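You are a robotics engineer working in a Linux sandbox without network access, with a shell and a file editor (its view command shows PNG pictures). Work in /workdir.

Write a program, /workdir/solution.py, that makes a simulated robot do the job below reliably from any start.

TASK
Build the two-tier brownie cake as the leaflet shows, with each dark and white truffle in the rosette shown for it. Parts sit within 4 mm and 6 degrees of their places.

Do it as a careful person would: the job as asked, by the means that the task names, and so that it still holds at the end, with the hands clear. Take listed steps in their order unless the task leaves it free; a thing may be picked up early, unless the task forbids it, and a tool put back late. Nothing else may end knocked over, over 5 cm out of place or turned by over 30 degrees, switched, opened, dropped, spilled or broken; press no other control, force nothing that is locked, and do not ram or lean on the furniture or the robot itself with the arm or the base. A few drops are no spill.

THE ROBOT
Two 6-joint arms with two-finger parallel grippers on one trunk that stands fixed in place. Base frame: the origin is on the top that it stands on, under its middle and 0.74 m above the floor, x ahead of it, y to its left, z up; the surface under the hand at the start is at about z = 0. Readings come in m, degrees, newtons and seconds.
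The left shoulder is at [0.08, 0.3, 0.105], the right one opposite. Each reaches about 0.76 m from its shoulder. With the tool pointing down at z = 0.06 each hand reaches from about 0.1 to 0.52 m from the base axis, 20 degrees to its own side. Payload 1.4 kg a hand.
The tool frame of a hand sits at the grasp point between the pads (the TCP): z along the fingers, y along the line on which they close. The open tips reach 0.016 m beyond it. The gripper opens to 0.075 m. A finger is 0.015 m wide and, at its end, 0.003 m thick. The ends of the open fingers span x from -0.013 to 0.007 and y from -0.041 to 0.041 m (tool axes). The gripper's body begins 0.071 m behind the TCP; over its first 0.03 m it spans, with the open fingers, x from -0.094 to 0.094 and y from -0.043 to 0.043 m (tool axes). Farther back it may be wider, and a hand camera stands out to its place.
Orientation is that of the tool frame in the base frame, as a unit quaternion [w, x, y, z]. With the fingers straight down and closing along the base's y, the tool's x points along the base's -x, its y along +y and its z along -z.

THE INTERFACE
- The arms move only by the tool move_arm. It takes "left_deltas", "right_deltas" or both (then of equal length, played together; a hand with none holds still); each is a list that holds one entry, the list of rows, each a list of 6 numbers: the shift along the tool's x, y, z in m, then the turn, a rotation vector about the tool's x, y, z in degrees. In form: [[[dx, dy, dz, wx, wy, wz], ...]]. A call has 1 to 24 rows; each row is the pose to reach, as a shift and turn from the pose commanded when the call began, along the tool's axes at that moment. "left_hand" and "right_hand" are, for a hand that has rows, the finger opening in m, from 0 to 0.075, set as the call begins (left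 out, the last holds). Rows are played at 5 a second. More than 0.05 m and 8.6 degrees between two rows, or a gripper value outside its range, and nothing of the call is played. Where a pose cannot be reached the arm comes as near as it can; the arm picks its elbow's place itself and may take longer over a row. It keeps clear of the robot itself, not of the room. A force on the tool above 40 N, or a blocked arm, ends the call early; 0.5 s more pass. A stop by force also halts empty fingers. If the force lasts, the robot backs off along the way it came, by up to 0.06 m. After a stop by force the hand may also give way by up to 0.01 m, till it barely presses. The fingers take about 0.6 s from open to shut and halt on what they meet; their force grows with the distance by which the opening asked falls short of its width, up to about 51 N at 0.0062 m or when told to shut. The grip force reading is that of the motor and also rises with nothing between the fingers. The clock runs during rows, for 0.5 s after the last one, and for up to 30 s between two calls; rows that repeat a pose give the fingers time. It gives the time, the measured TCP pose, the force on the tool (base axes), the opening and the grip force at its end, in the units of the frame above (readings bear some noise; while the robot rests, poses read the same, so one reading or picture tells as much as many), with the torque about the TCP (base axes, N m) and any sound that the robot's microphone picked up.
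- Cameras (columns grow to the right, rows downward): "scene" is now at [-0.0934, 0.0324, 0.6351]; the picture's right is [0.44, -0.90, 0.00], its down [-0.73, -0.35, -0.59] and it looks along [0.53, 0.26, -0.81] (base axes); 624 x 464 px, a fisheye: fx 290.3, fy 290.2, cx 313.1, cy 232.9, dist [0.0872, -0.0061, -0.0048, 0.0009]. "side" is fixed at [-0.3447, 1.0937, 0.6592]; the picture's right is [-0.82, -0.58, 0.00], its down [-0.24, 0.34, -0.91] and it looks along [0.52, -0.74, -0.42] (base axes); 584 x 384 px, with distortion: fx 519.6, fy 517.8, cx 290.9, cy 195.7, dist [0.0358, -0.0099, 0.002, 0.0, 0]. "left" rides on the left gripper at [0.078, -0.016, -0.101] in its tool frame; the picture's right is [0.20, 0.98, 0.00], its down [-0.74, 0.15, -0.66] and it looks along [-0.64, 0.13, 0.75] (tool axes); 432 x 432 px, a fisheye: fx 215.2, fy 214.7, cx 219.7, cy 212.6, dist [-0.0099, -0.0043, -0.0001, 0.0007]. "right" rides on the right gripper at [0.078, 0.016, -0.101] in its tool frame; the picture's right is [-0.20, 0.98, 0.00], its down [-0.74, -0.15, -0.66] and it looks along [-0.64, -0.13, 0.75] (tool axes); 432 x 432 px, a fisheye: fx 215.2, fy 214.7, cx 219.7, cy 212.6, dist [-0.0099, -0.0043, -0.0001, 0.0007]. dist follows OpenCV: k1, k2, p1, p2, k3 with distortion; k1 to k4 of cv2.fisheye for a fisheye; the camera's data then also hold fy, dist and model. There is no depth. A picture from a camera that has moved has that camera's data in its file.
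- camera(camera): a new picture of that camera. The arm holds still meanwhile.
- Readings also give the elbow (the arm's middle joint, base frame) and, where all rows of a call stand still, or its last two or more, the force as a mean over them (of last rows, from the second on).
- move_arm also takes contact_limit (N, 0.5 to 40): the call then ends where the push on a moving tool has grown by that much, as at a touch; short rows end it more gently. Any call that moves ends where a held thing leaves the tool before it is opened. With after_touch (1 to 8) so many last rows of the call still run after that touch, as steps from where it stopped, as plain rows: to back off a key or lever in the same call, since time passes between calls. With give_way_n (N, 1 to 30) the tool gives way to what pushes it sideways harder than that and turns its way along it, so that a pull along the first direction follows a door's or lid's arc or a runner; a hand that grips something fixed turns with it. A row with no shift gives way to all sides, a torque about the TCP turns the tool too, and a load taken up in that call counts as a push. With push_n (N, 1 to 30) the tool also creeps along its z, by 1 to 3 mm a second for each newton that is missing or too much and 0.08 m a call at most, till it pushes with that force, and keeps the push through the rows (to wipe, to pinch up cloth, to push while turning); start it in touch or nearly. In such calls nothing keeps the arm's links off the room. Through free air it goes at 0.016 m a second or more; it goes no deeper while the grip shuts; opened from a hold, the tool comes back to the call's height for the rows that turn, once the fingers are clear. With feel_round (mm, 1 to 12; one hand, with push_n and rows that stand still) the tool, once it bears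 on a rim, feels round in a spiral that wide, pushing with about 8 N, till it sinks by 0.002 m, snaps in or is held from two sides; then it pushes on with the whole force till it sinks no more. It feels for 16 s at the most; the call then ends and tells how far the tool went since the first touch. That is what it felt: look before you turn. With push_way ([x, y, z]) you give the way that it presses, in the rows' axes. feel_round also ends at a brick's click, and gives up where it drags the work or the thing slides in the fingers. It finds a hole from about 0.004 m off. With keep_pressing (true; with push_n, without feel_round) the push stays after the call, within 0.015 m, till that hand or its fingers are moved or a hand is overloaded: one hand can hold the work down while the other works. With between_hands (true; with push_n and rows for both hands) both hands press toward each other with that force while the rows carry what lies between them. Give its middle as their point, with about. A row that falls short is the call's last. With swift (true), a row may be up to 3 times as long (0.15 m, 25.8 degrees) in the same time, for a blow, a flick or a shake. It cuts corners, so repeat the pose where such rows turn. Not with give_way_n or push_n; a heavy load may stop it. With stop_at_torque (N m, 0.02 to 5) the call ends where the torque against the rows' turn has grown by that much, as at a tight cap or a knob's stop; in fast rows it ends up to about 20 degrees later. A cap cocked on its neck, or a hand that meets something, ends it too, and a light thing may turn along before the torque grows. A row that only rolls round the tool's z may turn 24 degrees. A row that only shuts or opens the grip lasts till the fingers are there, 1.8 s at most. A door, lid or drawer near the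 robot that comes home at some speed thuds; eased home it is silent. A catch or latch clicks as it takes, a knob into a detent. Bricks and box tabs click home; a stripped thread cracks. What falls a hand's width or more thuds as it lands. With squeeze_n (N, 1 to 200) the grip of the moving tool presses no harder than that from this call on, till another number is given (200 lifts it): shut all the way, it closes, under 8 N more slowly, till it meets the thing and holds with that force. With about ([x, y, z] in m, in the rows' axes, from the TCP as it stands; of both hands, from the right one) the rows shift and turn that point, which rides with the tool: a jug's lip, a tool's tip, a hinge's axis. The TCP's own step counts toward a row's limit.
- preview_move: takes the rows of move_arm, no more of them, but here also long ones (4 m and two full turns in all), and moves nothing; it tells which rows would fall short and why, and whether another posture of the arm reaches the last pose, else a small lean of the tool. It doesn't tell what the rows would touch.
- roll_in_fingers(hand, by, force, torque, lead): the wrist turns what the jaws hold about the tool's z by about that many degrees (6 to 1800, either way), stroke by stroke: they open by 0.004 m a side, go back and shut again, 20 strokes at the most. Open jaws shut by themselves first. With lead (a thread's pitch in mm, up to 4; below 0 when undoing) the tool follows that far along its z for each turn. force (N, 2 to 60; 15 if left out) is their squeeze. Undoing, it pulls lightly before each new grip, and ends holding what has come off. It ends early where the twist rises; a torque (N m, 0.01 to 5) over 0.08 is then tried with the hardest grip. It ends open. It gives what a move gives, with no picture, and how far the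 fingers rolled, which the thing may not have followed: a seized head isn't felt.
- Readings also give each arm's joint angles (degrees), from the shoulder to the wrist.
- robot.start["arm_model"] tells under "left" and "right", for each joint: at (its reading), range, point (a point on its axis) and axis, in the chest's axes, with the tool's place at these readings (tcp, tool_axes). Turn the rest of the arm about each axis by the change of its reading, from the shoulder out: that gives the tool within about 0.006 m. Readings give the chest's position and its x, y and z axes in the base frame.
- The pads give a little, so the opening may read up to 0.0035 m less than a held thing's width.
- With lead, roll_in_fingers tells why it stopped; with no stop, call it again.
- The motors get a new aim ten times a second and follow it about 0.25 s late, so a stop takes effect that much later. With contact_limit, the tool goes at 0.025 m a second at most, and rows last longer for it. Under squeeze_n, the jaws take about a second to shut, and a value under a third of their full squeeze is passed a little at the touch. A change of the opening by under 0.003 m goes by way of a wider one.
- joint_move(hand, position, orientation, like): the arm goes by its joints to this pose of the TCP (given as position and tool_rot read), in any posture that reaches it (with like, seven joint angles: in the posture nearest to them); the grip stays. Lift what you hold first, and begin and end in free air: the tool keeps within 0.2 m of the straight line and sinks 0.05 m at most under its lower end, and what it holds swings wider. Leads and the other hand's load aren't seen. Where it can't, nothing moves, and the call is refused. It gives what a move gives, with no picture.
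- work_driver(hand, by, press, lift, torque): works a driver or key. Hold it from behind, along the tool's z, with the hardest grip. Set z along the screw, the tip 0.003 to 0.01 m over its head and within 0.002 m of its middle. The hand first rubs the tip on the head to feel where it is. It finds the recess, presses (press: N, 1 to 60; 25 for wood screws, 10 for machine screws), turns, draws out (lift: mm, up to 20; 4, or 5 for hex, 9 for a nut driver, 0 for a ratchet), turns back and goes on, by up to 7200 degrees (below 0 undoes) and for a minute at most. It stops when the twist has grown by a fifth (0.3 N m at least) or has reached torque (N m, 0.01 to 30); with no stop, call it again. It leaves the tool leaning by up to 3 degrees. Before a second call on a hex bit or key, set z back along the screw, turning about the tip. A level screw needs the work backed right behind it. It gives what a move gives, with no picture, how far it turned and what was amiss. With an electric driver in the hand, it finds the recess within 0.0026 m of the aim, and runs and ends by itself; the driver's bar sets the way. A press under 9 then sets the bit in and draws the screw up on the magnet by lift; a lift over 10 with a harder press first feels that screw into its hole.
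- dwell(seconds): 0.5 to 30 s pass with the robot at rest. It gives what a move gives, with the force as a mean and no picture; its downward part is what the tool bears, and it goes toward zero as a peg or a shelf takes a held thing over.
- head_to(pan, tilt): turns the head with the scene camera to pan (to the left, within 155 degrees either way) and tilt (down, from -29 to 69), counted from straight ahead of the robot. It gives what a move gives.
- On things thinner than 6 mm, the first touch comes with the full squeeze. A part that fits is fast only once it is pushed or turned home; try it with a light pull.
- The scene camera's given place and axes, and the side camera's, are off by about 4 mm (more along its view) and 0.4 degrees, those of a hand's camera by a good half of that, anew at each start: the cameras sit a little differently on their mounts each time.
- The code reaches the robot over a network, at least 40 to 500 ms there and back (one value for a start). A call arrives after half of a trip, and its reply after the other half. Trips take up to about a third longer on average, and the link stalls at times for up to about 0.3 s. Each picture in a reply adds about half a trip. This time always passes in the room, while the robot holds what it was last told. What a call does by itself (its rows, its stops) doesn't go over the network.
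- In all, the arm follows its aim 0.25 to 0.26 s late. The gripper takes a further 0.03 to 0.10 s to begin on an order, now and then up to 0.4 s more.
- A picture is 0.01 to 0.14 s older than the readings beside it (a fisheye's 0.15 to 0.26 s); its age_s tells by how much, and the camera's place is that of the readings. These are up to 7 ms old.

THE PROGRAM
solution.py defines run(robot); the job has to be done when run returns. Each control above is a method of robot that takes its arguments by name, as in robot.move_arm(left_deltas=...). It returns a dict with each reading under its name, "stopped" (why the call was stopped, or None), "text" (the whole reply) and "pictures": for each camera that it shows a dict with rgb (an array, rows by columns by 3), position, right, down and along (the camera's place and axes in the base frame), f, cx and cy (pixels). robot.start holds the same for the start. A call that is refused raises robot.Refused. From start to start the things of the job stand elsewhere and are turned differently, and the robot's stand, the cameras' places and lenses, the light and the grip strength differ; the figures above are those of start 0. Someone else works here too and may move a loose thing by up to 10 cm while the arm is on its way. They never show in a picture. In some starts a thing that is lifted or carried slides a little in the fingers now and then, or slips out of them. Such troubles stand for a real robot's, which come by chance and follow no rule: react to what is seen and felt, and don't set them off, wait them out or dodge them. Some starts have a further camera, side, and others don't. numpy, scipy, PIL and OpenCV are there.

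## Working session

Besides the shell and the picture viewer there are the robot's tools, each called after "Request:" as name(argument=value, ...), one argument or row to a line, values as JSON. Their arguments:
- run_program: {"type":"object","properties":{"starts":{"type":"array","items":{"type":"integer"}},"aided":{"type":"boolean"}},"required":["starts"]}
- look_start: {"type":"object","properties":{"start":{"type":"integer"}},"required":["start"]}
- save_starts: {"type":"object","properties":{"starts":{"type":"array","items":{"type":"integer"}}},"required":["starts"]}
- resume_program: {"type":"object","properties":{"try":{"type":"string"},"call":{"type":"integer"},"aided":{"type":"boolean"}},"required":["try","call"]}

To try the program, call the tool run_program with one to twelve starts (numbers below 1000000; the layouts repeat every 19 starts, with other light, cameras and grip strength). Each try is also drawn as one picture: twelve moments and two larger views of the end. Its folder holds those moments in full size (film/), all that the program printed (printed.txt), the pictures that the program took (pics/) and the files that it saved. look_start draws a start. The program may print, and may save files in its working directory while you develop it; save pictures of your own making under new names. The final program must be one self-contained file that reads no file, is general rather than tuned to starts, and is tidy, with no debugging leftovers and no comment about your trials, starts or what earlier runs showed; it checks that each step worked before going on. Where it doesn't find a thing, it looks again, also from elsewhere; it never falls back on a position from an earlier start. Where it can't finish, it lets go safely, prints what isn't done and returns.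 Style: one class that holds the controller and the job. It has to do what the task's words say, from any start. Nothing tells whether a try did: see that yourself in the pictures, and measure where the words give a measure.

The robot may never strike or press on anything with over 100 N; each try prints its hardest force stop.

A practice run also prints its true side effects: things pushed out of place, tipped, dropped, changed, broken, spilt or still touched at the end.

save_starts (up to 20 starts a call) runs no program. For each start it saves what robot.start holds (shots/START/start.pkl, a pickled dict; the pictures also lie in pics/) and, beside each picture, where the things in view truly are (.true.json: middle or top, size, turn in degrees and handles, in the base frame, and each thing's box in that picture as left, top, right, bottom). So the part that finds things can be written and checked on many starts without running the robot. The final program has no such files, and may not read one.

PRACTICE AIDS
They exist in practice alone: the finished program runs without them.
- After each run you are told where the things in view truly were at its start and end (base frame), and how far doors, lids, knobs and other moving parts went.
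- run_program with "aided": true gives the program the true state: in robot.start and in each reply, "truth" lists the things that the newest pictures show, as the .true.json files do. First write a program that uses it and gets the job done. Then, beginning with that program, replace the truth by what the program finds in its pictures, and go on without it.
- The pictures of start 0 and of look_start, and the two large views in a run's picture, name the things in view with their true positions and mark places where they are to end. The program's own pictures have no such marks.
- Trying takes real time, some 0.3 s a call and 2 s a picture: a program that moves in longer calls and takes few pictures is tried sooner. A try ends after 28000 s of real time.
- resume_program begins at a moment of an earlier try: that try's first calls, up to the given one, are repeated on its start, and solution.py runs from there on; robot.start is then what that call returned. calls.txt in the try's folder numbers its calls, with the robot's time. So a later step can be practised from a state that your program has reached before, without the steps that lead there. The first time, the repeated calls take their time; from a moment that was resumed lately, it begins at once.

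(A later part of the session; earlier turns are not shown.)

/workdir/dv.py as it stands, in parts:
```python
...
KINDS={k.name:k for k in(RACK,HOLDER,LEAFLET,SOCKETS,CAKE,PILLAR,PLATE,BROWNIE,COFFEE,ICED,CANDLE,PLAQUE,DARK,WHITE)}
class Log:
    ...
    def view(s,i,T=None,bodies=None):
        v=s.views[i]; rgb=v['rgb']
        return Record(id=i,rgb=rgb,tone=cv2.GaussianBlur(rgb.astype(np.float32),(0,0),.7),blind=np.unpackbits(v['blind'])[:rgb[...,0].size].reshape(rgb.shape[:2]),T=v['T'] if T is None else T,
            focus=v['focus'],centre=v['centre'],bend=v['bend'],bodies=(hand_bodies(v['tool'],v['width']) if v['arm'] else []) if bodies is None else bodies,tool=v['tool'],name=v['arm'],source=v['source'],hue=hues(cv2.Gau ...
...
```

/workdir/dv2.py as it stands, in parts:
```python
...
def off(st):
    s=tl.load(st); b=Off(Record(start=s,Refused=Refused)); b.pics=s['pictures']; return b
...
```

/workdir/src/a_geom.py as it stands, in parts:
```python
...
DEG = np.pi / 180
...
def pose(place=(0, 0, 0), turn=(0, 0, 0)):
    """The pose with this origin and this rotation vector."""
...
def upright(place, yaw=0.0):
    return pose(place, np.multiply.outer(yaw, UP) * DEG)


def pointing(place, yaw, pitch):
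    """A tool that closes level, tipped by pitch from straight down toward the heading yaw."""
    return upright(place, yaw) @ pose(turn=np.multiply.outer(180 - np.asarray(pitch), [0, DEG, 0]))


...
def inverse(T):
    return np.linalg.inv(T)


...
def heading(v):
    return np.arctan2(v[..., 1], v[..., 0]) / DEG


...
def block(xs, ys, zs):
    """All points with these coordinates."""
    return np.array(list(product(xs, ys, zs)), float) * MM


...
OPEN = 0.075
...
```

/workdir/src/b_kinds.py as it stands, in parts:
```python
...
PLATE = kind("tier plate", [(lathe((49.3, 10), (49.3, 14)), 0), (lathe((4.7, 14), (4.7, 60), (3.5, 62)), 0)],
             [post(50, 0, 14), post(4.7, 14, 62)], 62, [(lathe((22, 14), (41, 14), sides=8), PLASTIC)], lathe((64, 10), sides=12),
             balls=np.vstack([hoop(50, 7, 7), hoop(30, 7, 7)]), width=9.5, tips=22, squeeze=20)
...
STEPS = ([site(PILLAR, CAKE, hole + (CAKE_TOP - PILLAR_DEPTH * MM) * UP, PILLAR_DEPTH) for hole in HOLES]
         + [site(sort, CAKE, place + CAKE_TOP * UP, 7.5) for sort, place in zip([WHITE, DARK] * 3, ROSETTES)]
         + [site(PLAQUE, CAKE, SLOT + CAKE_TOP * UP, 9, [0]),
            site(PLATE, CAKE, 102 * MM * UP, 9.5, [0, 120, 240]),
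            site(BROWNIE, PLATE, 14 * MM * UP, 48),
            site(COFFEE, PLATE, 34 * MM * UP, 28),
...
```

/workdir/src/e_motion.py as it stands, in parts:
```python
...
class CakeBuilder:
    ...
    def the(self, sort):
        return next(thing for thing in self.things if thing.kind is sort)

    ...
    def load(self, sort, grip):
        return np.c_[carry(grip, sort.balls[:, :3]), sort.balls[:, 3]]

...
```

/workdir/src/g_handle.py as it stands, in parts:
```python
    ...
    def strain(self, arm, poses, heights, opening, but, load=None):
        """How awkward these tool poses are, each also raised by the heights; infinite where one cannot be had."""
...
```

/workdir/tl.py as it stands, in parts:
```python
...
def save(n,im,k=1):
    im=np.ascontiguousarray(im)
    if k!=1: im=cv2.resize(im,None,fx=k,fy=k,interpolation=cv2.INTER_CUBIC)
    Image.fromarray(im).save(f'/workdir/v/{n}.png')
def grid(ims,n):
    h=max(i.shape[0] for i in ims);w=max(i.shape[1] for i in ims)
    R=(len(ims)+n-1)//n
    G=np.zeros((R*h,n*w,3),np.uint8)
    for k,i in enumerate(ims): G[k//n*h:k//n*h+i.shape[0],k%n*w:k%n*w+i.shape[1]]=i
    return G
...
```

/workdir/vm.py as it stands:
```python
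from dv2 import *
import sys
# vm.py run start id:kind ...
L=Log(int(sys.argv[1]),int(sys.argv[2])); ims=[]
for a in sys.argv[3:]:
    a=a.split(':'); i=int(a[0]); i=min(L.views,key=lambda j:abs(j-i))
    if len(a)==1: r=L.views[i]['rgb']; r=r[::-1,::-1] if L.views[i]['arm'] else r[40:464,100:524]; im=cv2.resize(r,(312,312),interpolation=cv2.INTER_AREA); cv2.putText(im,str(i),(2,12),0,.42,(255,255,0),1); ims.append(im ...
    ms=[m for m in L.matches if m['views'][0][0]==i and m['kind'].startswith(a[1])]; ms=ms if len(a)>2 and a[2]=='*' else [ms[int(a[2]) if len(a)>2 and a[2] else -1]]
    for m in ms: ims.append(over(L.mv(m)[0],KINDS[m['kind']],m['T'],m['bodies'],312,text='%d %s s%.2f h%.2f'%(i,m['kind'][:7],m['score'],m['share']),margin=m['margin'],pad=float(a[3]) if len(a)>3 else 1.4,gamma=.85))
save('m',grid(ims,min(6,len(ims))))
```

```bash
cd /workdir; for s in 39 41 44 47; do echo "--- $s"; ./sd 16 $s 1 | cut -c1-130; done
```

```text
--- 39
[13] GONE tier plate [277.5 357.2 0]
[56] GONE tier plate [273.8 358.1 0]
[76] === pillar left pitch 24.0 cost 2.1
[100] seat [2.2 -1.2 -1.3]
[106] CHECK pillar [0.4 -0.4 0.3 0.3 0.4 -0.2] s0.96 h0.59 TRUE [-3 -3 0] tilt 0 yaw -177.0
[106] === pillar left pitch 24.0 cost 1.9
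[128] seat [3 -1.7 -1]
[134] CHECK pillar [0.1 -0.3 0.1 0.2 0.9 -0.1] s0.97 h0.59 TRUE [-2 -2 -0] tilt 0 yaw -178.0
[134] === pillar left pitch 16.0 cost 1.0
[157] seat [2 -1.2 -1.4]
[163] CHECK pillar [-0.1 -0.9 0.2 -0.2 0.5 0] s0.97 h0.60 TRUE [-3 -3 -0] tilt 0 yaw -162.0
[163] === white truffle left pitch 8.0 cost 2.6
[180] seat [1 -0.9 0.9]
[186] CHECK white truffle [1 -1 0.5 0.1 0.2 0] s0.89 h0.52 TRUE [-3 -2 0] tilt 0 yaw 53.0
[186] === dark truffle left pitch 16.0 cost 3.3
[203] seat [1.6 -1.2 0.1]
[209] CHECK dark truffle [0.6 -1.1 -0.3 -0.3 0.2 -0.1] s0.91 h0.50 TRUE [-3 -2 -0] tilt 0 yaw -11.0
[209] === white truffle left pitch 24.0 cost 5.5
[212] see white truffle None s0.89 h0.43 chi -1
[212] TROUBLE the white truffle is not where it was
[218] === white truffle left pitch 24.0 cost 6.5
[222] see white truffle None s0.00 h0.00 chi -1
[222] TROUBLE the white truffle is not where it was
[228] === white truffle left pitch 24.0 cost 7.3
[248] seat [1.2 -0.6 3.6]
[254] CHECK white truffle [1.5 -1.5 1 0.1 0.4 -0] s1.00 h0.49 TRUE [-3 -2 0] tilt 0 yaw 114.0
[254] === dark truffle left pitch 24.0 cost 3.7
[257] GONE white truffle [482.6 -8.7 0]
[272] seat [2 -0.8 2.1]
[278] CHECK dark truffle [1.2 -0.6 -0.1 -0.5 0.2 -0.1] s0.88 h0.49 TRUE [-2 -1 0] tilt 0 yaw -54.0
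[285] GONE tier plate [273.3 357.5 0]
[297] === white truffle left pitch 8.0 cost 2.1
[315] seat [2 -0.6 0.4]
[321] CHECK white truffle [1.3 -0.6 0.6 0.4 0.4 0.3] s1.00 h0.52 TRUE [-3 -2 -0] tilt 0 yaw 176.0
[321] === dark truffle right pitch 16.0 cost 3.5
[343] seat [-0.3 0.1 -0.1]
[349] CHECK dark truffle [0.2 0.1 0.1 0.1 -0.4 -0] s0.83 h0.50 TRUE [-2 -3 -0] tilt 0 yaw 46.0
[349] === plaque right pitch 16.0 cost 3.8
[373] seat [0.4 -0.1 -2.5]
[379] CHECK plaque [1.3 0.1 0.2 0.8 -1.2 0.2] s0.80 h0.60 TRUE [-2 -7 -0] tilt 0 yaw -88.0
[379] === tier plate left pitch 16.0 cost 0.9
[391] TROUBLE the plate's sockets could not be seen
[395] TROUBLE the plate's sockets could not be seen
[398] TROUBLE the plate's sockets could not be seen
[401] TROUBLE the plate's sockets could not be seen
[404] TROUBLE the plate's sockets could not be seen
[407] TROUBLE the plate's sockets could not be seen
[407] cpu 35
--- 41
[49] === pillar left pitch 16.0 cost 2.1
[71] seat [1.8 -1.5 -1.8]
[77] CHECK pillar [0.1 -0 0.1 0.2 0.2 -0.2] s0.98 h0.60 TRUE [9 -2 -0] tilt 0 yaw 165.0
[77] === pillar left pitch 8.0 cost 1.8
[100] seat [1.5 -1.4 -1.9]
[106] CHECK pillar [0.3 -0.4 0.4 0.1 0.1 -0.1] s1.00 h0.60 TRUE [10 -2 -0] tilt 0 yaw 166.0
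[106] === pillar left pitch 8.0 cost 0.8
[130] seat [0.7 -1 -2]
[136] CHECK pillar [0.1 -0.2 0.1 -0.1 0.4 0] s0.98 h0.59 TRUE [9 -2 -0] tilt 0 yaw -135.0
[136] === white truffle right pitch 8.0 cost 2.8
[155] seat [0.4 1.8 2.3]
[161] CHECK white truffle [0.8 1.1 0.5 -0.4 0.2 -0.1] s0.96 h0.50 TRUE [10 -4 0] tilt 0 yaw -48.0
[161] === dark truffle right pitch 16.0 cost 3.8
[180] seat [0.8 -0.3 -0.1]
[186] CHECK dark truffle [1.5 0.5 -0.1 -0.4 0.5 0] s0.92 h0.50 TRUE [9 -2 0] tilt 0 yaw -18.0
[186] === white truffle right pitch 24.0 cost 4.9
[205] seat [0.4 0.3 -1.3]
[211] CHECK white truffle [1.9 0.5 1 0.1 0.4 -0.1] s1.00 h0.25 TRUE [10 -4 0] tilt 0 yaw 134.0
[211] === dark truffle left pitch 24.0 cost 4.0
[236] seat [2.4 -0.8 1.1]
[242] CHECK dark truffle [2.3 -1.4 0 -0.3 0.6 -0.1] s0.93 h0.49 TRUE [10 -2 0] tilt 0 yaw -158.0
[242] === white truffle left pitch 32.0 cost 4.9
[244] TROUBLE the left arm stopped: row 9 (row 9: the arm would meet the other arm; short by 0.007 m and 1.0 degrees)
[247] TROUBLE the left arm stopped: row 3 (row 3: the arm would meet the other arm; short by 0.009 m and 0.0 degrees)
[250] TROUBLE the left arm stopped: row 2 (row 2: the arm would meet the other arm; short by 0.01 m and 0.0 degrees)
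[260] === white truffle left pitch 32.0 cost 5.2
[263] TROUBLE the left arm stopped: row 4 (row 4: the arm would meet the other arm; short by 0.003 m and 0.0 degrees)
[273] === white truffle left pitch 32.0 cost 6.7
[276] TROUBLE the left arm stopped: row 2 (row 2: the arm would meet the other arm; short by 0.004 m and 0.0 degrees)
[279] TROUBLE the left arm stopped: row 4 (row 4: the arm would meet the other arm; short by 0.011 m and 0.0 degrees)
[283] cpu 20
--- 44
[47] === pillar left pitch 8.0 cost 0.8
[73] seat [0.5 -1.1 -1.7]
[79] CHECK pillar [0.2 -0 0.4 0.1 -0 -0] s0.91 h0.61 TRUE [4 2 -0] tilt 0 yaw -80.0
[79] === pillar left pitch 8.0 cost 0.9
[103] seat [1.9 -1.9 -1.5]
[109] CHECK pillar [0.3 0.6 0.3 0.6 0.3 0] s1.00 h0.60 TRUE [5 1 -0] tilt 0 yaw 160.0
[109] === pillar left pitch 8.0 cost 0.3
[131] seat [1.2 -2 -0.7]
[137] CHECK pillar [0.5 -0.1 0.3 0.3 0.4 0.1] s1.00 h0.59 TRUE [5 1 -0] tilt 0 yaw -155.0
[137] === white truffle right pitch 8.0 cost 2.3
[158] seat [0.8 1.2 0.4]
[164] CHECK white truffle [1.2 2.1 0.7 -0.9 0.7 -0] s0.96 h0.51 TRUE [5 1 0] tilt 0 yaw -42.0
[164] === dark truffle right pitch 8.0 cost 3.2
[179] seat [0.2 -0.5 0.1]
[185] CHECK dark truffle [0.5 -0 -0.3 -0.2 -0.3 0.1] s0.96 h0.50 TRUE [4 1 -0] tilt 0 yaw 26.0
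[185] === white truffle right pitch 16.0 cost 3.0
[208] BLOCKED [1.7 0.9 4.5]
[217] BLOCKED [0.9 1.2 5.2]
[224] seat [-0.5 0.4 -0.1]
[230] CHECK white truffle [2.3 1.7 0.9 -0.2 0.6 -0] s1.00 h0.46 TRUE [5 2 -0] tilt 0 yaw 61.0
[230] === dark truffle left pitch 0.0 cost 4.7
[254] seat [1.3 -0.1 -0.2]
[260] CHECK dark truffle [0.2 -0.2 -0 0.1 -0 0.1] s0.73 h0.52 TRUE [5 2 0] tilt 0 yaw -114.0
[260] === white truffle right pitch 8.0 cost 2.8
[278] seat [0.3 -0.7 0.5]
[284] CHECK white truffle [0.5 0.9 0.3 -0.6 0.1 -0.1] s0.93 h0.52 TRUE [5 0 -0] tilt 0 yaw 94.0
[284] === dark truffle right pitch 40.0 cost 7.8
[303] seat [0.4 -0.9 0.7]
[309] CHECK dark truffle [-0.2 2 1.1 -0.1 -0.5 -0] s0.86 h0.50 TRUE [4 2 1] tilt 0 yaw -64.0
[309] === plaque right pitch 8.0 cost 3.4
[330] seat [0 0.2 -2.7]
[336] CHECK plaque [0.4 -0.3 -0.4 -1.2 1.3 0.3] s0.89 h0.59 TRUE [4 -1 0] tilt 0 yaw -95.0
[336] === tier plate left pitch 16.0 cost 3.2
[347] TROUBLE the plate's sockets could not be seen
[351] TROUBLE the plate's sockets could not be seen
[354] TROUBLE the plate's sockets could not be seen
[357] TROUBLE the plate's sockets could not be seen
[360] TROUBLE the plate's sockets could not be seen
[363] TROUBLE the plate's sockets could not be seen
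[363] cpu 29
--- 47
[54] === pillar left pitch 16.0 cost 2.4
[76] seat [0.5 -1.6 -2.5]
[82] CHECK pillar [0.1 -0.3 0.1 0.1 0.3 -0.1] s0.98 h0.59 TRUE [3 -1 -0] tilt 0 yaw -75.0
[82] === pillar left pitch 16.0 cost 2.1
[103] seat [1.1 -1.4 -1.1]
[109] CHECK pillar [0.3 -0.1 0.2 0.4 0.2 -0.1] s1.00 h0.60 TRUE [2 -2 -0] tilt 0 yaw -90.0
[109] === pillar left pitch 16.0 cost 1.4
[129] seat [1.4 -1.7 -0.9]
[135] CHECK pillar [0 -0.2 0.1 0.5 0.5 -0] s1.00 h0.60 TRUE [1 -2 -0] tilt 0 yaw -155.0
[135] === white truffle right pitch 0.0 cost 2.6
[156] seat [0.7 0.1 1]
[162] CHECK white truffle [1.6 0 0.3 -0.1 0.8 0] s0.86 h0.53 TRUE [1 -1 0] tilt 0 yaw 19.0
[162] === dark truffle right pitch 8.0 cost 2.7
[182] seat [0.6 -0 0.8]
[188] CHECK dark truffle [-0.1 -0.1 0.3 0.3 -0.7 -0.1] s0.76 h0.52 TRUE [1 -2 0] tilt 0 yaw -97.0
[188] === white truffle right pitch 16.0 cost 2.8
[207] seat [0.5 0.2 -0.8]
[213] CHECK white truffle [1.3 0.1 0.5 0.1 0 -0.1] s0.91 h0.42 TRUE [1 -3 0] tilt 0 yaw -90.0
[213] === dark truffle right pitch 16.0 cost 3.4
[230] seat [0.6 0.3 0.8]
[236] CHECK dark truffle [0.6 0.1 0.2 0.8 0.1 0.2] s0.80 h0.51 TRUE [2 -3 -0] tilt 0 yaw -39.0
[236] === white truffle right pitch 24.0 cost 3.2
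[256] seat [0.7 2.2 -0.7]
[262] CHECK white truffle [1.7 2.2 1.5 -0.4 0.3 0] s1.00 h0.50 TRUE [2 -1 0] tilt 0 yaw -29.0
[262] === dark truffle right pitch 16.0 cost 3.1
[284] seat [0.9 0.1 0.6]
[290] CHECK dark truffle [0.6 0.6 -0.1 0 -0.3 0] s0.83 h0.48 TRUE [2 -2 0] tilt 0 yaw -63.0
[290] === plaque right pitch 0.0 cost 5.0
[312] seat [0.6 0.9 -1.7]
[318] CHECK plaque [-3.7 -0.6 -0.4 0 -1.5 0.7] s0.66 h0.59 TRUE [2 -4 0] tilt 0 yaw -90.0
[318] === tier plate left pitch 16.0 cost 3.1
[338] sockets [3.4 -0.7 -0.1 0.2 0.9 -6.7] s0.86 h1.00 yaw 35.5 TRUE [1 -2 -0] tilt 22 yaw 156.0
[351] seat [0.7 -0.5 1]
[357] CHECK tier plate [0.5 -0 1.6 -0 -0 -0.4] s0.90 h1.00 TRUE [3 -1 -1] tilt 0 yaw 150.0
[357] === brownie layer right pitch 24.0 cost 3.8
[387] seat [2 0.9 -4.1]
[393] CHECK brownie layer [1.1 -0.1 -0.9 -0.3 -0.8 -0.9] s0.84 h0.66 TRUE [1 -3 -1] tilt 0 yaw -94.0
[393] === coffee sponge layer right pitch 24.0 cost 3.8
[415] seat [0.9 1.1 -3.4]
[421] CHECK coffee sponge layer [0.4 0.7 -1.1 0 -0.2 -0] s0.82 h0.72 TRUE [1 -1 -1] tilt 0 yaw 6.0
[421] === iced top layer right pitch 24.0 cost 3.9
[441] seat [1.3 0.8 -0.9]
[447] CHECK iced top layer [2 0.5 -0.5 -0.2 -0.2 0.7] s0.68 h1.00 TRUE [1 -2 -1] tilt 0 yaw 0.0
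[447] === candle right pitch 32.0 cost 1.7
[455] TROUBLE the fingers did not close on the candle
[461] === candle right pitch 32.0 cost 2.3
[469] TROUBLE the fingers did not close on the candle
[475] === candle right pitch 32.0 cost 2.3
[482] TROUBLE the fingers did not close on the candle
[488] === candle right pitch 32.0 cost 3.6
[496] TROUBLE the fingers did not close on the candle
[503] === candle right pitch 32.0 cost 3.6
[511] TROUBLE the fingers did not close on the candle
[518] === candle right pitch 48.0 cost 5.7
[525] TROUBLE the fingers did not close on the candle
[527] cpu 35
```

```bash
cd /workdir && ./sd 16 47 2 447 470; grep -n "" runs/016_start47/calls.txt | sed -n '1,3p;452,457p' | cut -c1-200; python - <<'EOF'
from dv2 import *
L=Log(16,47)
for c in L.calls[448:457]: print(c['n'],c['control'],c['reply'].get('right_grip_width'),c['reply'].get('right_grip_force'),c['args'].get('right_hand'))
for c in L.calls[446:]:
    for t in c['reply'].get('truth',[]):
        if t['name']=='pink candle' and c['n']<470: print(c['n'],t['centre'],t['tilt'],t['yaw'])
EOF
python vm.py 16 47 450 452 450:candle 452:candle 338 338:sock 447:iced 393:brown 357:tier 318:plaq 464 466
```

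```text
[447] see tier plate [-0.9 -1.3 2.2 -0.3 0.3 1.7] s0.88 h0.53 chi -1
[447] CHECK iced top layer [2 0.5 -0.5 -0.2 -0.2 0.7] s0.68 h1.00 TRUE [1 -2 -1] tilt 0 yaw 0.0
[447] === candle right pitch 32.0 cost 1.7
[450] see candle [-0.6 -0.6 -0.2 0 -0 1] s0.90 h0.93 chi 6
[452] see candle [-0.2 -0.6 -0 0.1 -0 1.4] s0.85 h0.93 chi 7
[454] at grasp [0.2 -0.1 0.3 -0 -0.1 -0.1]
[455] TROUBLE the fingers did not close on the candle
[461] === candle right pitch 32.0 cost 2.3
[463] see candle [-0.4 -0.8 -0.1 0.1 -0 0] s0.97 h0.91 chi 3
[465] see candle [-1.1 -0.5 -0.2 0 0 0.2] s0.96 h0.91 chi 4
[468] at grasp [0.1 1 -0.5 0.1 0.1 0.2]
[469] TROUBLE the fingers did not close on the candle
1:1 1.2 s head_to
2:2 2.1 s joint_move
3:3 3.1 s move_arm
452:452 882.9 s camera
453:453 885.3 s move_arm
454:454 887.2 s move_arm
455:455 889.3 s move_arm
456:456 890.4 s move_arm
457:457 891.4 s move_arm
449 move_arm 0.073 0.0 0.075
450 camera None None None
451 move_arm 0.0511 0.1 0.032
452 camera None None None
453 move_arm 0.0329 0.0 None
454 move_arm 0.0329 0.0 None
455 move_arm 0.0 14.6 0.0
456 move_arm 0.0 15.0 None
457 move_arm 0.0 14.4 0.0
447 [0.243, -0.004, 0.087] 0 -91.0
448 [0.243, -0.004, 0.087] 0 -91.0
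449 [0.243, -0.004, 0.087] 0 -91.0
450 [0.243, -0.004, 0.087] 0 -91.0
451 [0.243, -0.004, 0.087] 0 -91.0
452 [0.243, -0.004, 0.087] 0 -91.0
453 [0.243, -0.004, 0.087] 0 -91.0
454 [0.243, -0.004, 0.087] 0 -91.0
455 [0.243, -0.004, 0.087] 0 -91.0
456 [0.243, -0.004, 0.087] 0 -91.0
457 [0.243, -0.004, 0.087] 0 -91.0
458 [0.243, -0.004, 0.087] 0 -91.0
459 [0.243, -0.004, 0.087] 0 -91.0
460 [0.243, -0.004, 0.087] 0 -91.0
461 [0.243, -0.004, 0.087] 0 -91.0
462 [0.243, -0.004, 0.087] 0 -91.0
463 [0.243, -0.004, 0.087] 0 -91.0
464 [0.243, -0.004, 0.087] 0 -91.0
465 [0.243, -0.004, 0.087] 0 -91.0
466 [0.243, -0.004, 0.087] 0 -91.0
467 [0.243, -0.004, 0.087] 0 -91.0
468 [0.243, -0.004, 0.087] 0 -91.0
469 [0.243, -0.004, 0.087] 0 -91.0
```

View /workdir/v/m.png

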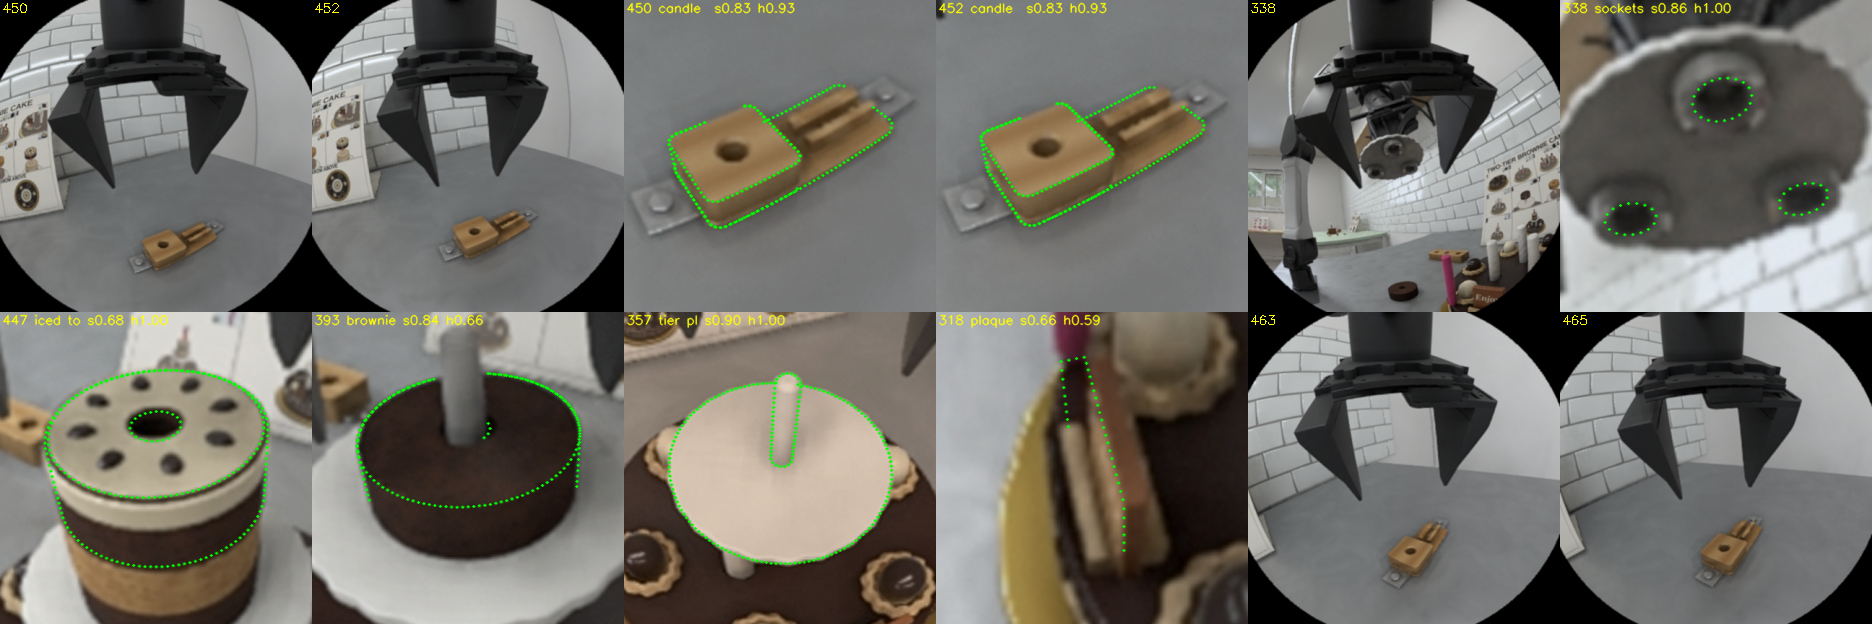

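```bash
cd /workdir && ./sd 16 47 2 290 318 | grep -v " lu "; python - <<'EOF'
from dv2 import *
L=Log(16,47); last=None
for c in L.calls[285:320]:
    for t in c['reply'].get('truth',[]):
        if t['name']=='pink candle' and t['centre']!=last: print(c['n'],t['centre'],t['tilt'],t['yaw']); last=t['centre']
EOF
./sd 16 39 2 209 228; ./sd 16 39 2 379 392;  ./sd 16 44 3 198 224
python vm.py 16 47 294 304 304:plaq:0:3; cp v/m.png v/m1.png;  python vm.py 16 39 212 212:white:* 222 13:tier 56:tier 285:tier; python -c "
import cv2,numpy as np
a=cv2.imread('v/m1.png');b=cv2.imread('v/m.png');w=max(a.shape[1],b.shape[1]);p=lambda i:np.pad(i,((0,0),(0,w-i.shape[1]),(0,0)));cv2.imwrite('v/m.png',np.vstack([p(a),p(b)]))"
```

```text
[290] see cake [-0.1 0 -0 -0.1 -0 -0] s0.84 h0.30 chi 1
[290] CHECK dark truffle [0.6 0.6 -0.1 0 -0.3 0] s0.83 h0.48 TRUE [2 -2 0] tilt 0 yaw -63.0
[290] === plaque right pitch 0.0 cost 5.0
[293] see plaque [-0.3 -0.1 -1 -0.1 -0 -0] s0.93 h0.88 chi 9
[295] see plaque [-0.1 0.5 -1.1 -0.1 -0 0.1] s0.92 h0.89 chi 8
[297] at grasp [-0.6 -0 -0.8 0 -0.1 -0]
[303] load [-0.9 -0.1 0.3 0.5 0.5 0.3] s0.98 h0.43 w4.7 TRUE [0 -4 2] tilt 0 yaw -90.0
[303] load [-0.3 -0.2 -0.9 0.2 0.1 0.3] s0.87 h0.41 w4.7 TRUE [0 -4 3] tilt 0 yaw -90.0
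[303] see cake [0.9 -0.5 0.3 0 0 0] s0.87 h0.30 chi 6
[305] load [-0.6 -0.8 0.2 -0.2 -0.6 0.2] s0.98 h0.41 w4.7 TRUE [1 -4 2] tilt 2 yaw -90.0
[305] load [-0.3 -1 -0.4 -0.2 -0 0.3] s0.98 h0.41 w4.7 TRUE [1 -4 2] tilt 2 yaw -90.0
[305] see cake [0.1 -0.2 0.4 0 0.1 -0] s0.82 h0.29 chi 3
[310] sunk [-0.1 -0.5 1.7]
[312] seat [0.6 0.9 -1.7]
[318] see cake [-0.2 0.1 -0.2 -0 -0 -0] s0.85 h0.33 chi 1
[318] CHECK plaque [-3.7 -0.6 -0.4 0 -1.5 0.7] s0.66 h0.59 TRUE [2 -4 0] tilt 0 yaw -90.0
[318] === tier plate left pitch 16.0 cost 3.1
286 [0.385, -0.395, 0.039] 0 -90.0
299 [0.386, -0.395, 0.058] 0 -90.0
300 [0.386, -0.395, 0.083] 0 -90.0
301 [0.308, -0.075, 0.18] 12 -88.0
302 [0.24, -0.002, 0.123] 0 -90.0
304 [0.244, -0.003, 0.107] 2 -90.0
305 [0.245, -0.003, 0.107] 2 -90.0
306 [0.245, -0.003, 0.102] 2 -90.0
307 [0.243, -0.004, 0.104] 2 -90.0
309 [0.243, -0.005, 0.104] 2 -90.0
310 [0.243, -0.005, 0.091] 0 -91.0
311 [0.243, -0.004, 0.087] 1 -90.0
313 [0.243, -0.003, 0.087] 2 -91.0
314 [0.243, -0.004, 0.087] 0 -91.0
[209] see cake [-0 -0.4 0.1 0 0 0.1] s0.80 h0.35 chi 2
[209] CHECK dark truffle [0.6 -1.1 -0.3 -0.3 0.2 -0.1] s0.91 h0.50 TRUE [-3 -2 -0] tilt 0 yaw -11.0
[209] === white truffle left pitch 24.0 cost 5.5
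[212] see white truffle None s0.89 h0.43 chi -1
[212] TROUBLE the white truffle is not where it was
[218] === white truffle left pitch 24.0 cost 6.5
[222] see white truffle None s0.00 h0.00 chi -1
[222] TROUBLE the white truffle is not where it was
[228] === white truffle left pitch 24.0 cost 7.3
[379] see cake [-0.6 0.6 -0 -0 0 0] s0.88 h0.33 chi 2
[379] CHECK plaque [1.3 0.1 0.2 0.8 -1.2 0.2] s0.80 h0.60 TRUE [-2 -7 -0] tilt 0 yaw -88.0
[379] === tier plate left pitch 16.0 cost 0.9
[384] see tier plate [0.3 0 0.6 0 0 0] s0.86 h1.00 chi 8
[386] see tier plate [0.1 -0.1 0.8 -0 0.1 -0.2] s0.84 h1.00 chi 9
[388] at grasp [0.6 0 -0.2 -0.2 0.1 -0]
[391] TROUBLE the plate's sockets could not be seen
[198] load [0.5 0.4 0.4 0.3 -0.2 0] s0.93 h0.68 w22.3 TRUE [2 -0 0] tilt 1 yaw 61.0
[198] load [0 0.5 0.7 0.3 -0 0] s0.93 h0.68 w22.3 TRUE [3 0 -0] tilt 1 yaw 61.0
[198] see cake [0.2 0 -0.2 -0.1 0.1 0] s0.79 h0.42 chi 5
[200] load [0.2 0 0.1 0 -0.1 0] s0.91 h0.34 w22.3 TRUE [2 0 -2] tilt 0 yaw 61.0
[200] load [0 0.1 0.2 0 0 0] s0.87 h0.33 w22.3 TRUE [2 0 -2] tilt 0 yaw 61.0
[200] see cake [0.6 0.4 0.9 -0 0.1 0.2] s0.70 h0.31 chi 14
[200] lu [0.2 1.3 0 0.2 0.3 -0] h 2.1 [0 0.3 0 -0.3 0 0.7]
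[201] lu [0.4 1.8 0 0.3 0.5 0.6] h 1.1 [-0 0.2 0 -0.4 0 0.7]
[202] lu [-0.5 -1 0 -0.4 0.6 1.4] h 4.8 [0 0.4 0.3 0 0 0]
[203] lu [0.7 0.7 0 -0.4 0.5 1.5] h 3.8 [0 0.5 0 -0.2 0 -0.3]
[204] lu [0.6 0.7 0 -0.4 0.6 1.4] h 3.9 [0 0.5 0 -0.2 0 -0.1]
[205] lu [-0.2 -0.8 0 -0.6 0.8 1.3] h 6.6 [-0 0.7 0.2 0 0 -0.3]
[207] sunk [-0.8 -0.2 4.4]
[208] down [1.7 0.9 4.5]
[208] BLOCKED [1.7 0.9 4.5]
[210] load [-1.2 0.5 -0.4 0.2 1.1 0] s0.94 h0.62 w22.3 TRUE [4 1 -1] tilt 1 yaw 61.0
[210] see cake [-0 -0.2 -0.3 -0.1 0.1 0.1] s0.71 h0.33 chi 9
[212] load [-0.4 -0 -0.1 -0 0.2 0] s0.95 h0.35 w22.3 TRUE [4 1 -2] tilt 2 yaw 61.0
[212] load [-0.1 -0.1 -0.2 -0.1 0 0] s0.95 h0.35 w22.3 TRUE [3 1 -2] tilt 2 yaw 61.0
[212] see cake [0.6 0.3 0.7 0 0.1 0.2] s0.69 h0.30 chi 9
[212] lu [0.6 0.5 0 0.3 -0.1 0.2] h 9.7 [-0 1.2 0 -0.2 0 -0.2]
[213] lu [0.7 1.1 0 0.2 0.1 -0.1] h 7.0 [0 0.9 0 -0.3 0 0]
[214] lu [0.8 1 0 0.2 0.1 -0.2] h 6.9 [-0 0.9 0 -0.3 0 -0.1]
[215] lu [0.2 1.2 0 0.3 0.3 -0.2] h 6.9 [-0 0.9 0 -0.2 0 0.6]
[216] lu [-0.1 0.2 0 0.1 0.4 0.2] h 5.4 [0 0.7 0 0 0 0.3]
[217] sunk [0.9 1.2 5.2]
[217] BLOCKED [0.9 1.2 5.2]
[219] load [-0.9 0.3 -0.2 0.2 0.9 0] s0.99 h0.48 w22.3 TRUE [5 2 -1] tilt 2 yaw 61.0
[219] see cake [-0.2 -0.3 -0.4 -0.1 0 -0.1] s0.71 h0.31 chi 3
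[221] load [0.1 -0 -0.1 -0 0 0] s0.82 h0.39 w22.3 TRUE [4 2 -3] tilt 3 yaw 61.0
[221] load [0 -0 -0 -0 -0 0] s0.82 h0.39 w22.3 TRUE [4 2 -3] tilt 3 yaw 61.0
[221] see cake [0.6 0 0.6 -0 0.1 0.1] s0.76 h0.30 chi 8
[221] lu [0.1 0.1 0 0.1 0.1 0.3] h 9.6 [0 1.2 0 0 0 0]
[222] sunk [0.6 -0.9 3.8]
[223] down [-0.3 0.3 -0]
[224] down [-0.5 0.4 -0.1]
[224] seat [-0.5 0.4 -0.1]
```

View /workdir/v/m.png

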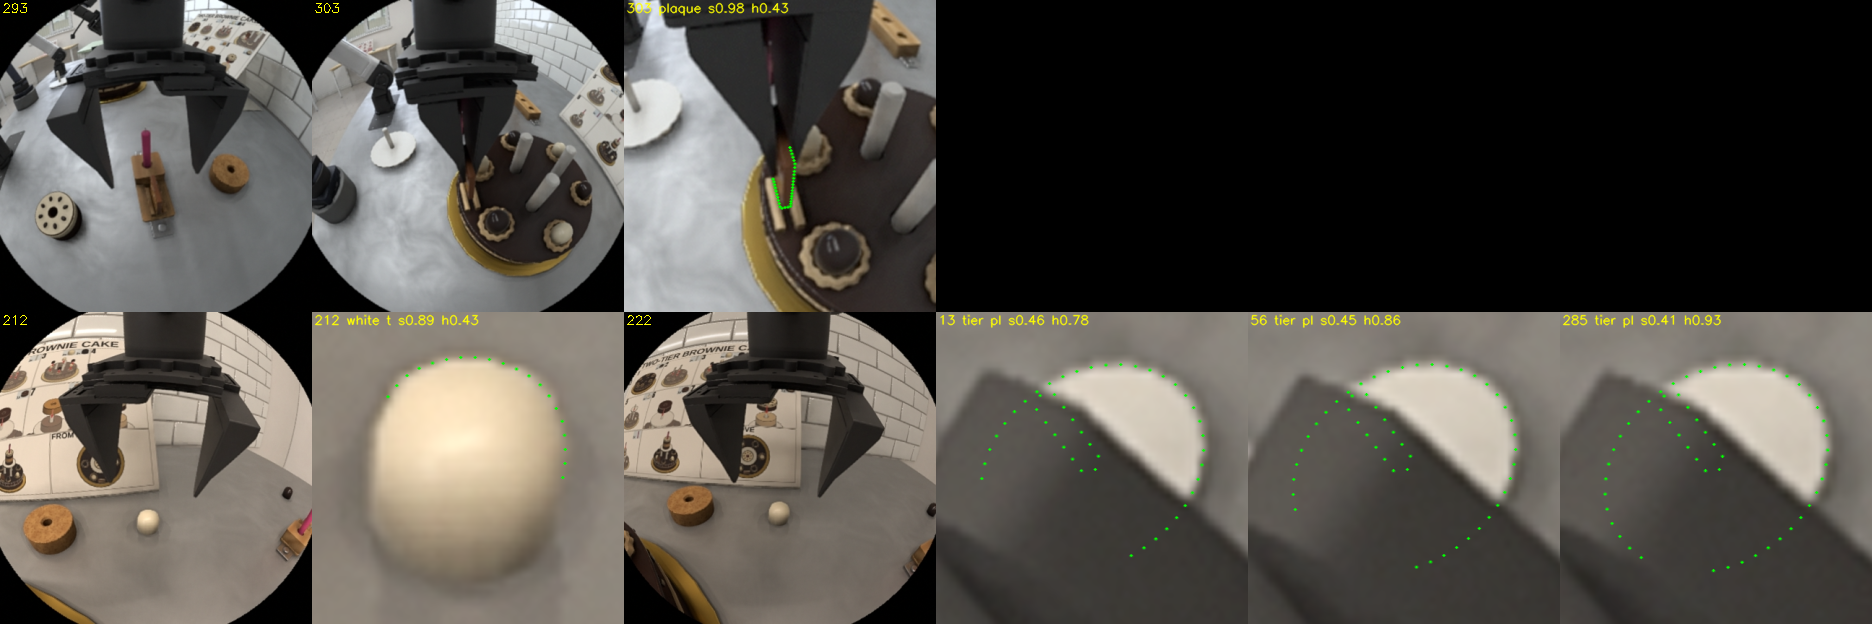

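```bash
cd /workdir && cat >> dv2.py <<'EOF'
def restored(L,st,i):
    "builder with the state of the log at call i"
    b=off(st%19); c=L.calls[i-1]; d=L.views[max(j for j in L.views if j<=i)]
    for t,x in zip(b.things,d['things']): t.T=x[1]; t.base=None; t.site=STEPS[0] if x[4] else None
    for a,x in zip(b.arms,c['arms']):
        a.q=x['q']; a.errors=x['errors']; a.calibrated=True; a.width=[k['reply'][a.name+'_grip_width'] for k in L.calls[:i] if a.name+'_grip_width' in k['reply']][-1]
        if x['held']: a.held=b.the(KINDS[x['held']]); a.held.T=None; a.grip=a.taken=x['grip']
    return b
EOF
cat > t22.py <<'EOF'
from dv2 import *
np.set_printoptions(linewidth=200, suppress=True, precision=1)
for st,i in((39,391),(44,347),(47,331)):
    L=Log(16,st); b=restored(L,st,i); self=b; arm=b.arms[0]; mate=b.arms[1]; print(st,arm.grip[:3,2].round(2))
    for place in block((240, 310, 380), np.array([0, 70, 140]) * arm.side, (250, 310)):
        toward = heading(mate.points[0] - place)
        plates = upright(place, toward) @ pose(turn=[0, -22 * DEG, 0]) @ upright([0, 0, 0], np.arange(0.0, 360, 20))
        costs, shown = self.strain(arm, plates @ inverse(arm.grip), [0], arm.width, [], self.load(PLATE, arm.grip))
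        yaws, pitches = np.array(list(product(toward + 180 + np.arange(-30, 31, 15), (70, 80, 90, 100)))).T
        more, viewing = self.strain(mate, pointing(place, yaws, pitches) @ pose([0.06, 0, -0.085]), [0], OPEN, [])
        print(place*1e3,costs.min().round(1),shown[costs.argmin()],more.min().round(1),viewing[more.argmin()])
L=Log(16,39); ims=[]
for i in (10,13):
    v=L.view(i); im=v.rgb.copy(); im[v.blind>0]=im[v.blind>0]*[1,.7,.7]+[0,0,40]; ims.append(cv2.resize(im,None,fx=1.5,fy=1.5))
save('m',grid(ims,2))
for st,n in((39,248),(39,272),(41,155),(44,208),(44,217)):
    L=Log(16,st); c=L.calls[n-1]; a=[a for a in c['arms'] if a['held']][0]; p=(a['tool']@a['grip'])[:3,3]
    t=min(c['reply']['truth'],key=lambda t:np.linalg.norm(t['centre']-p)); print(st,n,p*1e3,t['centre'],t['tilt'])
EOF
python t22.py
```

```text
39 [-0.3 -0.  -1. ]
[240.   0. 250.] inf [ 45.4  15.9  50.8  94.7  57.1 -39.8] 1.6 [ 61.3 -56.1 138.   25.8  92.9   2.3]
[240.   0. 310.] inf [ 45.4  18.8  37.5 105.   57.  -39.7] 0.1 [ 60.7 -49.6 122.4  34.9  92.4   2.1]
[240.  70. 250.] inf [ 35.3   3.9  65.2  95.6  55.6 -45.5] 0.2 [ 65.8 -40.8 135.1  13.1  92.4   2.1]
[240.  70. 310.] inf [ 35.2  22.9  19.7 122.2  55.5 -45.6] 0.2 [ 65.4 -37.1 119.8  24.7  92.1   2. ]
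[240. 140. 250.] inf [ 21.   -2.3  71.1 103.3  53.3 -58.2] 0.4 [ 69.2 -25.2 128.3   4.1  92.2   2. ]
[240. 140. 310.] inf [ 21.   12.6  34.7 125.   53.3 -58.3] 0.4 [ 68.9 -23.5 113.6  17.1  91.9   1.9]
[310.   0. 250.] inf [ 37.5  30.5  34.6 107.3  53.  -59.4] 0.3 [ 51.7 -46.2 136.7  17.3  92.2   2. ]
[310.   0. 310.] inf [ 37.5  27.2  33.4 111.   53.9 -59.2] 0.1 [ 51.3 -41.5 121.2  28.1  91.8   1.9]
[310.  70. 250.] inf [ 28.1  30.5  27.1 117.7  52.7 -64. ] 0.3 [ 57.3 -32.3 132.    7.8  92.1   2. ]
[310.  70. 310.] inf [ 28.1  21.5  38.  115.5  52.8 -63.8] 0.3 [ 57.  -29.8 117.   20.3  91.8   1.9]
[310. 140. 250.] inf [ 16.3  19.6  44.7 116.6  52.4 -73.1] 0.5 [ 61.6 -18.1 124.    1.4  92.    2. ]
[310. 140. 310.] inf [ 16.2  16.1  43.3 119.7  51.8 -72.3] 0.5 [ 61.4 -17.1 109.7  14.8  91.7   1.9]
[380.   0. 250.] inf [ 32.2  37.9  30.6 111.5  53.6 -74.2] 0.3 [ 44.2 -34.3 133.    9.1  91.8   1.8]
[380.   0. 310.] inf [ 32.1  33.9  30.3 113.1  56.3 -73.5] 0.2 [ 43.9 -31.5 117.9  21.4  91.5   1.7]
[380.  70. 250.] inf [ 23.7  33.5  34.6 115.1  52.6 -77.8] 0.4 [ 50.2 -22.1 126.8   2.9  91.8   1.9]
[380.  70. 310.] inf [ 23.6  29.9  33.6 117.2  54.8 -77. ] 0.4 [ 50.  -20.8 112.2  16.1  91.6   1.8]
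[380. 140. 250.] inf [ 13.7  30.2  37.7 119.4  52.9 -84.3] 0.7 [ 55.   -9.6 117.7  -0.7  91.8   1.9]
[380. 140. 310.] inf [ 13.6  26.8  36.4 122.1  54.4 -83.5] 0.7 [ 54.8  -9.1 103.6  12.8  91.6   1.8]
44 [-0.3  0.  -1. ]
[240.   0. 250.] inf [  46.6   36.5   14.5  135.6   63.  -150.3] 1.4 [ 60.6 -55.5 137.8  24.9  90.9   2.2]
[240.   0. 310.] inf [  46.4   46.6  -16.   152.1   61.9 -149.3] 0.1 [ 60.2 -49.1 122.1  34.1  90.5   2.1]
[240.  70. 250.] inf [  36.7   14.2   51.1  124.2   64.  -155.8] 0.2 [ 65.2 -40.2 134.8  12.4  90.5   2.1]
[240.  70. 310.] inf [  36.6   38.1   -4.8  156.3   64.  -155.9] 0.2 [ 65.  -36.5 119.5  24.   90.2   2. ]
[240. 140. 250.] inf [  22.7    5.4   62.5  126.9   66.8 -167. ] 0.4 [ 68.7 -24.6 127.9   3.4  90.3   2. ]
[240. 140. 310.] inf [  22.6   29.4    6.9  158.6   66.8 -167.1] 0.4 [ 68.5 -23.  113.2  16.5  90.1   2. ]
[310.   0. 250.] inf [  38.8   27.4   43.4  120.2   65.9 -167.5] 0.2 [ 51.3 -45.6 136.3  16.4  90.4   2. ]
[310.   0. 310.] inf [  38.2   26.1   39.4  125.9   65.1 -165.1] 0.1 [ 51.  -41.  120.8  27.3  90.2   1.9]
[310.  70. 250.] inf [  29.6   49.3   -5.9  153.3   68.2 -172.1] 0.3 [ 56.9 -31.6 131.6   7.   90.3   2. ]
[310.  70. 310.] inf [  29.2   48.6  -12.6  159.5   67.3 -171.2] 0.3 [ 56.7 -29.2 116.6  19.6  90.1   1.9]
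[310. 140. 250.] inf [  18.    30.1   28.3  141.2   70.9 -179.4] 0.5 [ 61.2 -17.6 123.5   0.8  90.2   2. ]
[310. 140. 310.] inf [  17.8   42.7   -5.   161.9   70.7 -179.3] 0.5 [ 61.1 -16.5 109.2  14.2  90.    1.9]
[380.   0. 250.] inf [  32.7   35.3   38.2  122.6   68.3 -177.4] 0.2 [ 43.9 -33.7 132.5   8.3  90.2   1.9]
[380.   0. 310.] inf [  31.9   32.3   35.5  124.5   66.5 -172.4] 0.2 [ 43.8 -30.9 117.4  20.6  90.    1.8]
[380.  70. 250.] inf [  24.7   58.5  -13.5  154.3   71.  -182.3] 0.4 [ 49.9 -21.5 126.2   2.2  90.1   1.9]
[380.  70. 310.] inf [  23.7   28.1   39.5  128.1   68.3 -178.2] 0.4 [ 49.7 -20.2 111.7  15.4  90.    1.8]
[380. 140. 250.] inf [ 15.2  28.6  43.2 128.6  74.4 171.8] 0.7 [ 54.7  -9.1 117.1  -1.3  90.1   1.9]
[380. 140. 310.] inf [ 16.9  26.9  40.  131.7  79.7 167.4] 0.7 [ 54.5  -8.5 103.   12.3  89.9   1.9]
47 [-0.3  0.  -1. ]
[240.   0. 250.] 2.2 [49.1 10.  58.2 81.6 68.3 -0.2] 1.3 [ 58.8 -54.8 138.4  25.6  90.9  -1.9]
[240.   0. 310.] inf [  48.2   18.1   43.1  119.9   60.1 -153.7] 0.1 [ 58.5 -48.7 122.8  35.   90.6  -2. ]
[240.  70. 250.] 2.4 [39.7 -1.6 70.3 83.6 72.1 14.4] 0.2 [ 63.9 -39.5 135.1  13.3  91.   -1.9]
[240.  70. 310.] inf [  38.4   38.    -5.2  153.6   61.7 -160. ] 0.2 [ 63.7 -36.1 119.9  25.1  90.8  -2. ]
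[240. 140. 250.] inf [  24.3    4.    64.3  123.5   64.4 -171.4] 0.4 [ 67.7 -23.9 128.    4.6  91.1  -1.9]
[240. 140. 310.] inf [  24.1   23.    19.   150.    64.4 -171.5] 0.4 [ 67.5 -22.5 113.5  17.8  91.   -1.9]
[310.   0. 250.] inf [  40.3   41.9   15.8  134.    64.5 -173. ] 0.3 [ 50.1 -44.7 136.7  17.1  91.1  -1.9]
[310.   0. 310.] inf [  39.2   26.2   39.2  124.1   62.5 -170.4] 0.1 [ 49.9 -40.4 121.3  28.2  90.9  -1.9]
[310.  70. 250.] inf [  30.9   53.   -14.4  154.8   65.8 -176.7] 0.3 [ 55.9 -30.8 131.7   8.   91.1  -1.9]
[310.  70. 310.] inf [  30.4   48.5  -13.   157.5   64.9 -176.3] 0.3 [ 55.7 -28.6 116.8  20.7  91.   -1.9]
[310. 140. 250.] inf [  19.    26.7   34.4  135.8   68.6 -184.4] 0.5 [ 60.4 -16.8 123.5   2.1  91.1  -1.9]
[310. 140. 310.] inf [  18.9   42.1   -4.6  159.4   68.4 -184.4] 0.5 [ 60.2 -16.  109.2  15.5  91.   -1.9]
[380.   0. 250.] inf [  33.4   34.4   40.1  119.8   65.6 -182.8] 0.2 [ 43.2 -32.7 132.6   9.1  91.2  -1.8]
[380.   0. 310.] inf [  32.4   32.6   35.1  123.5   63.5 -177.9] 0.2 [ 43.  -30.2 117.7  21.6  91.1  -1.9]
[380.  70. 250.] inf [  25.6   57.4  -11.4  151.4   68.7 -187.8] 0.4 [ 49.2 -20.6 126.1   3.4  91.2  -1.8]
[380.  70. 310.] inf [  24.2   27.9   39.8  126.7   65.6 -184. ] 0.4 [ 49.  -19.5 111.7  16.7  91.1  -1.9]
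[380. 140. 250.] inf [ 15.9  28.2  43.3 126.4  71.9 166.8] 0.7 [ 54.   -8.3 116.9   0.1  91.2  -1.8]
[380. 140. 310.] inf [ 17.6  26.3  39.8 130.   77.1 164.2] 0.7 [ 53.9  -7.9 102.9  13.7  91.1  -1.9]
39 248 [385.6 176.   55.4] [0.381, 0.175, 0.067] 0
39 272 [318.9 210.8  54. ] [0.315, 0.21, 0.064] 1
41 155 [334.1 -17.2  54.3] [0.344, -0.023, 0.066] 0
44 208 [318.4  92.7  57.3] [0.322, 0.093, 0.069] 1
44 217 [317.6  92.8  57.8] [0.322, 0.094, 0.069] 2
```

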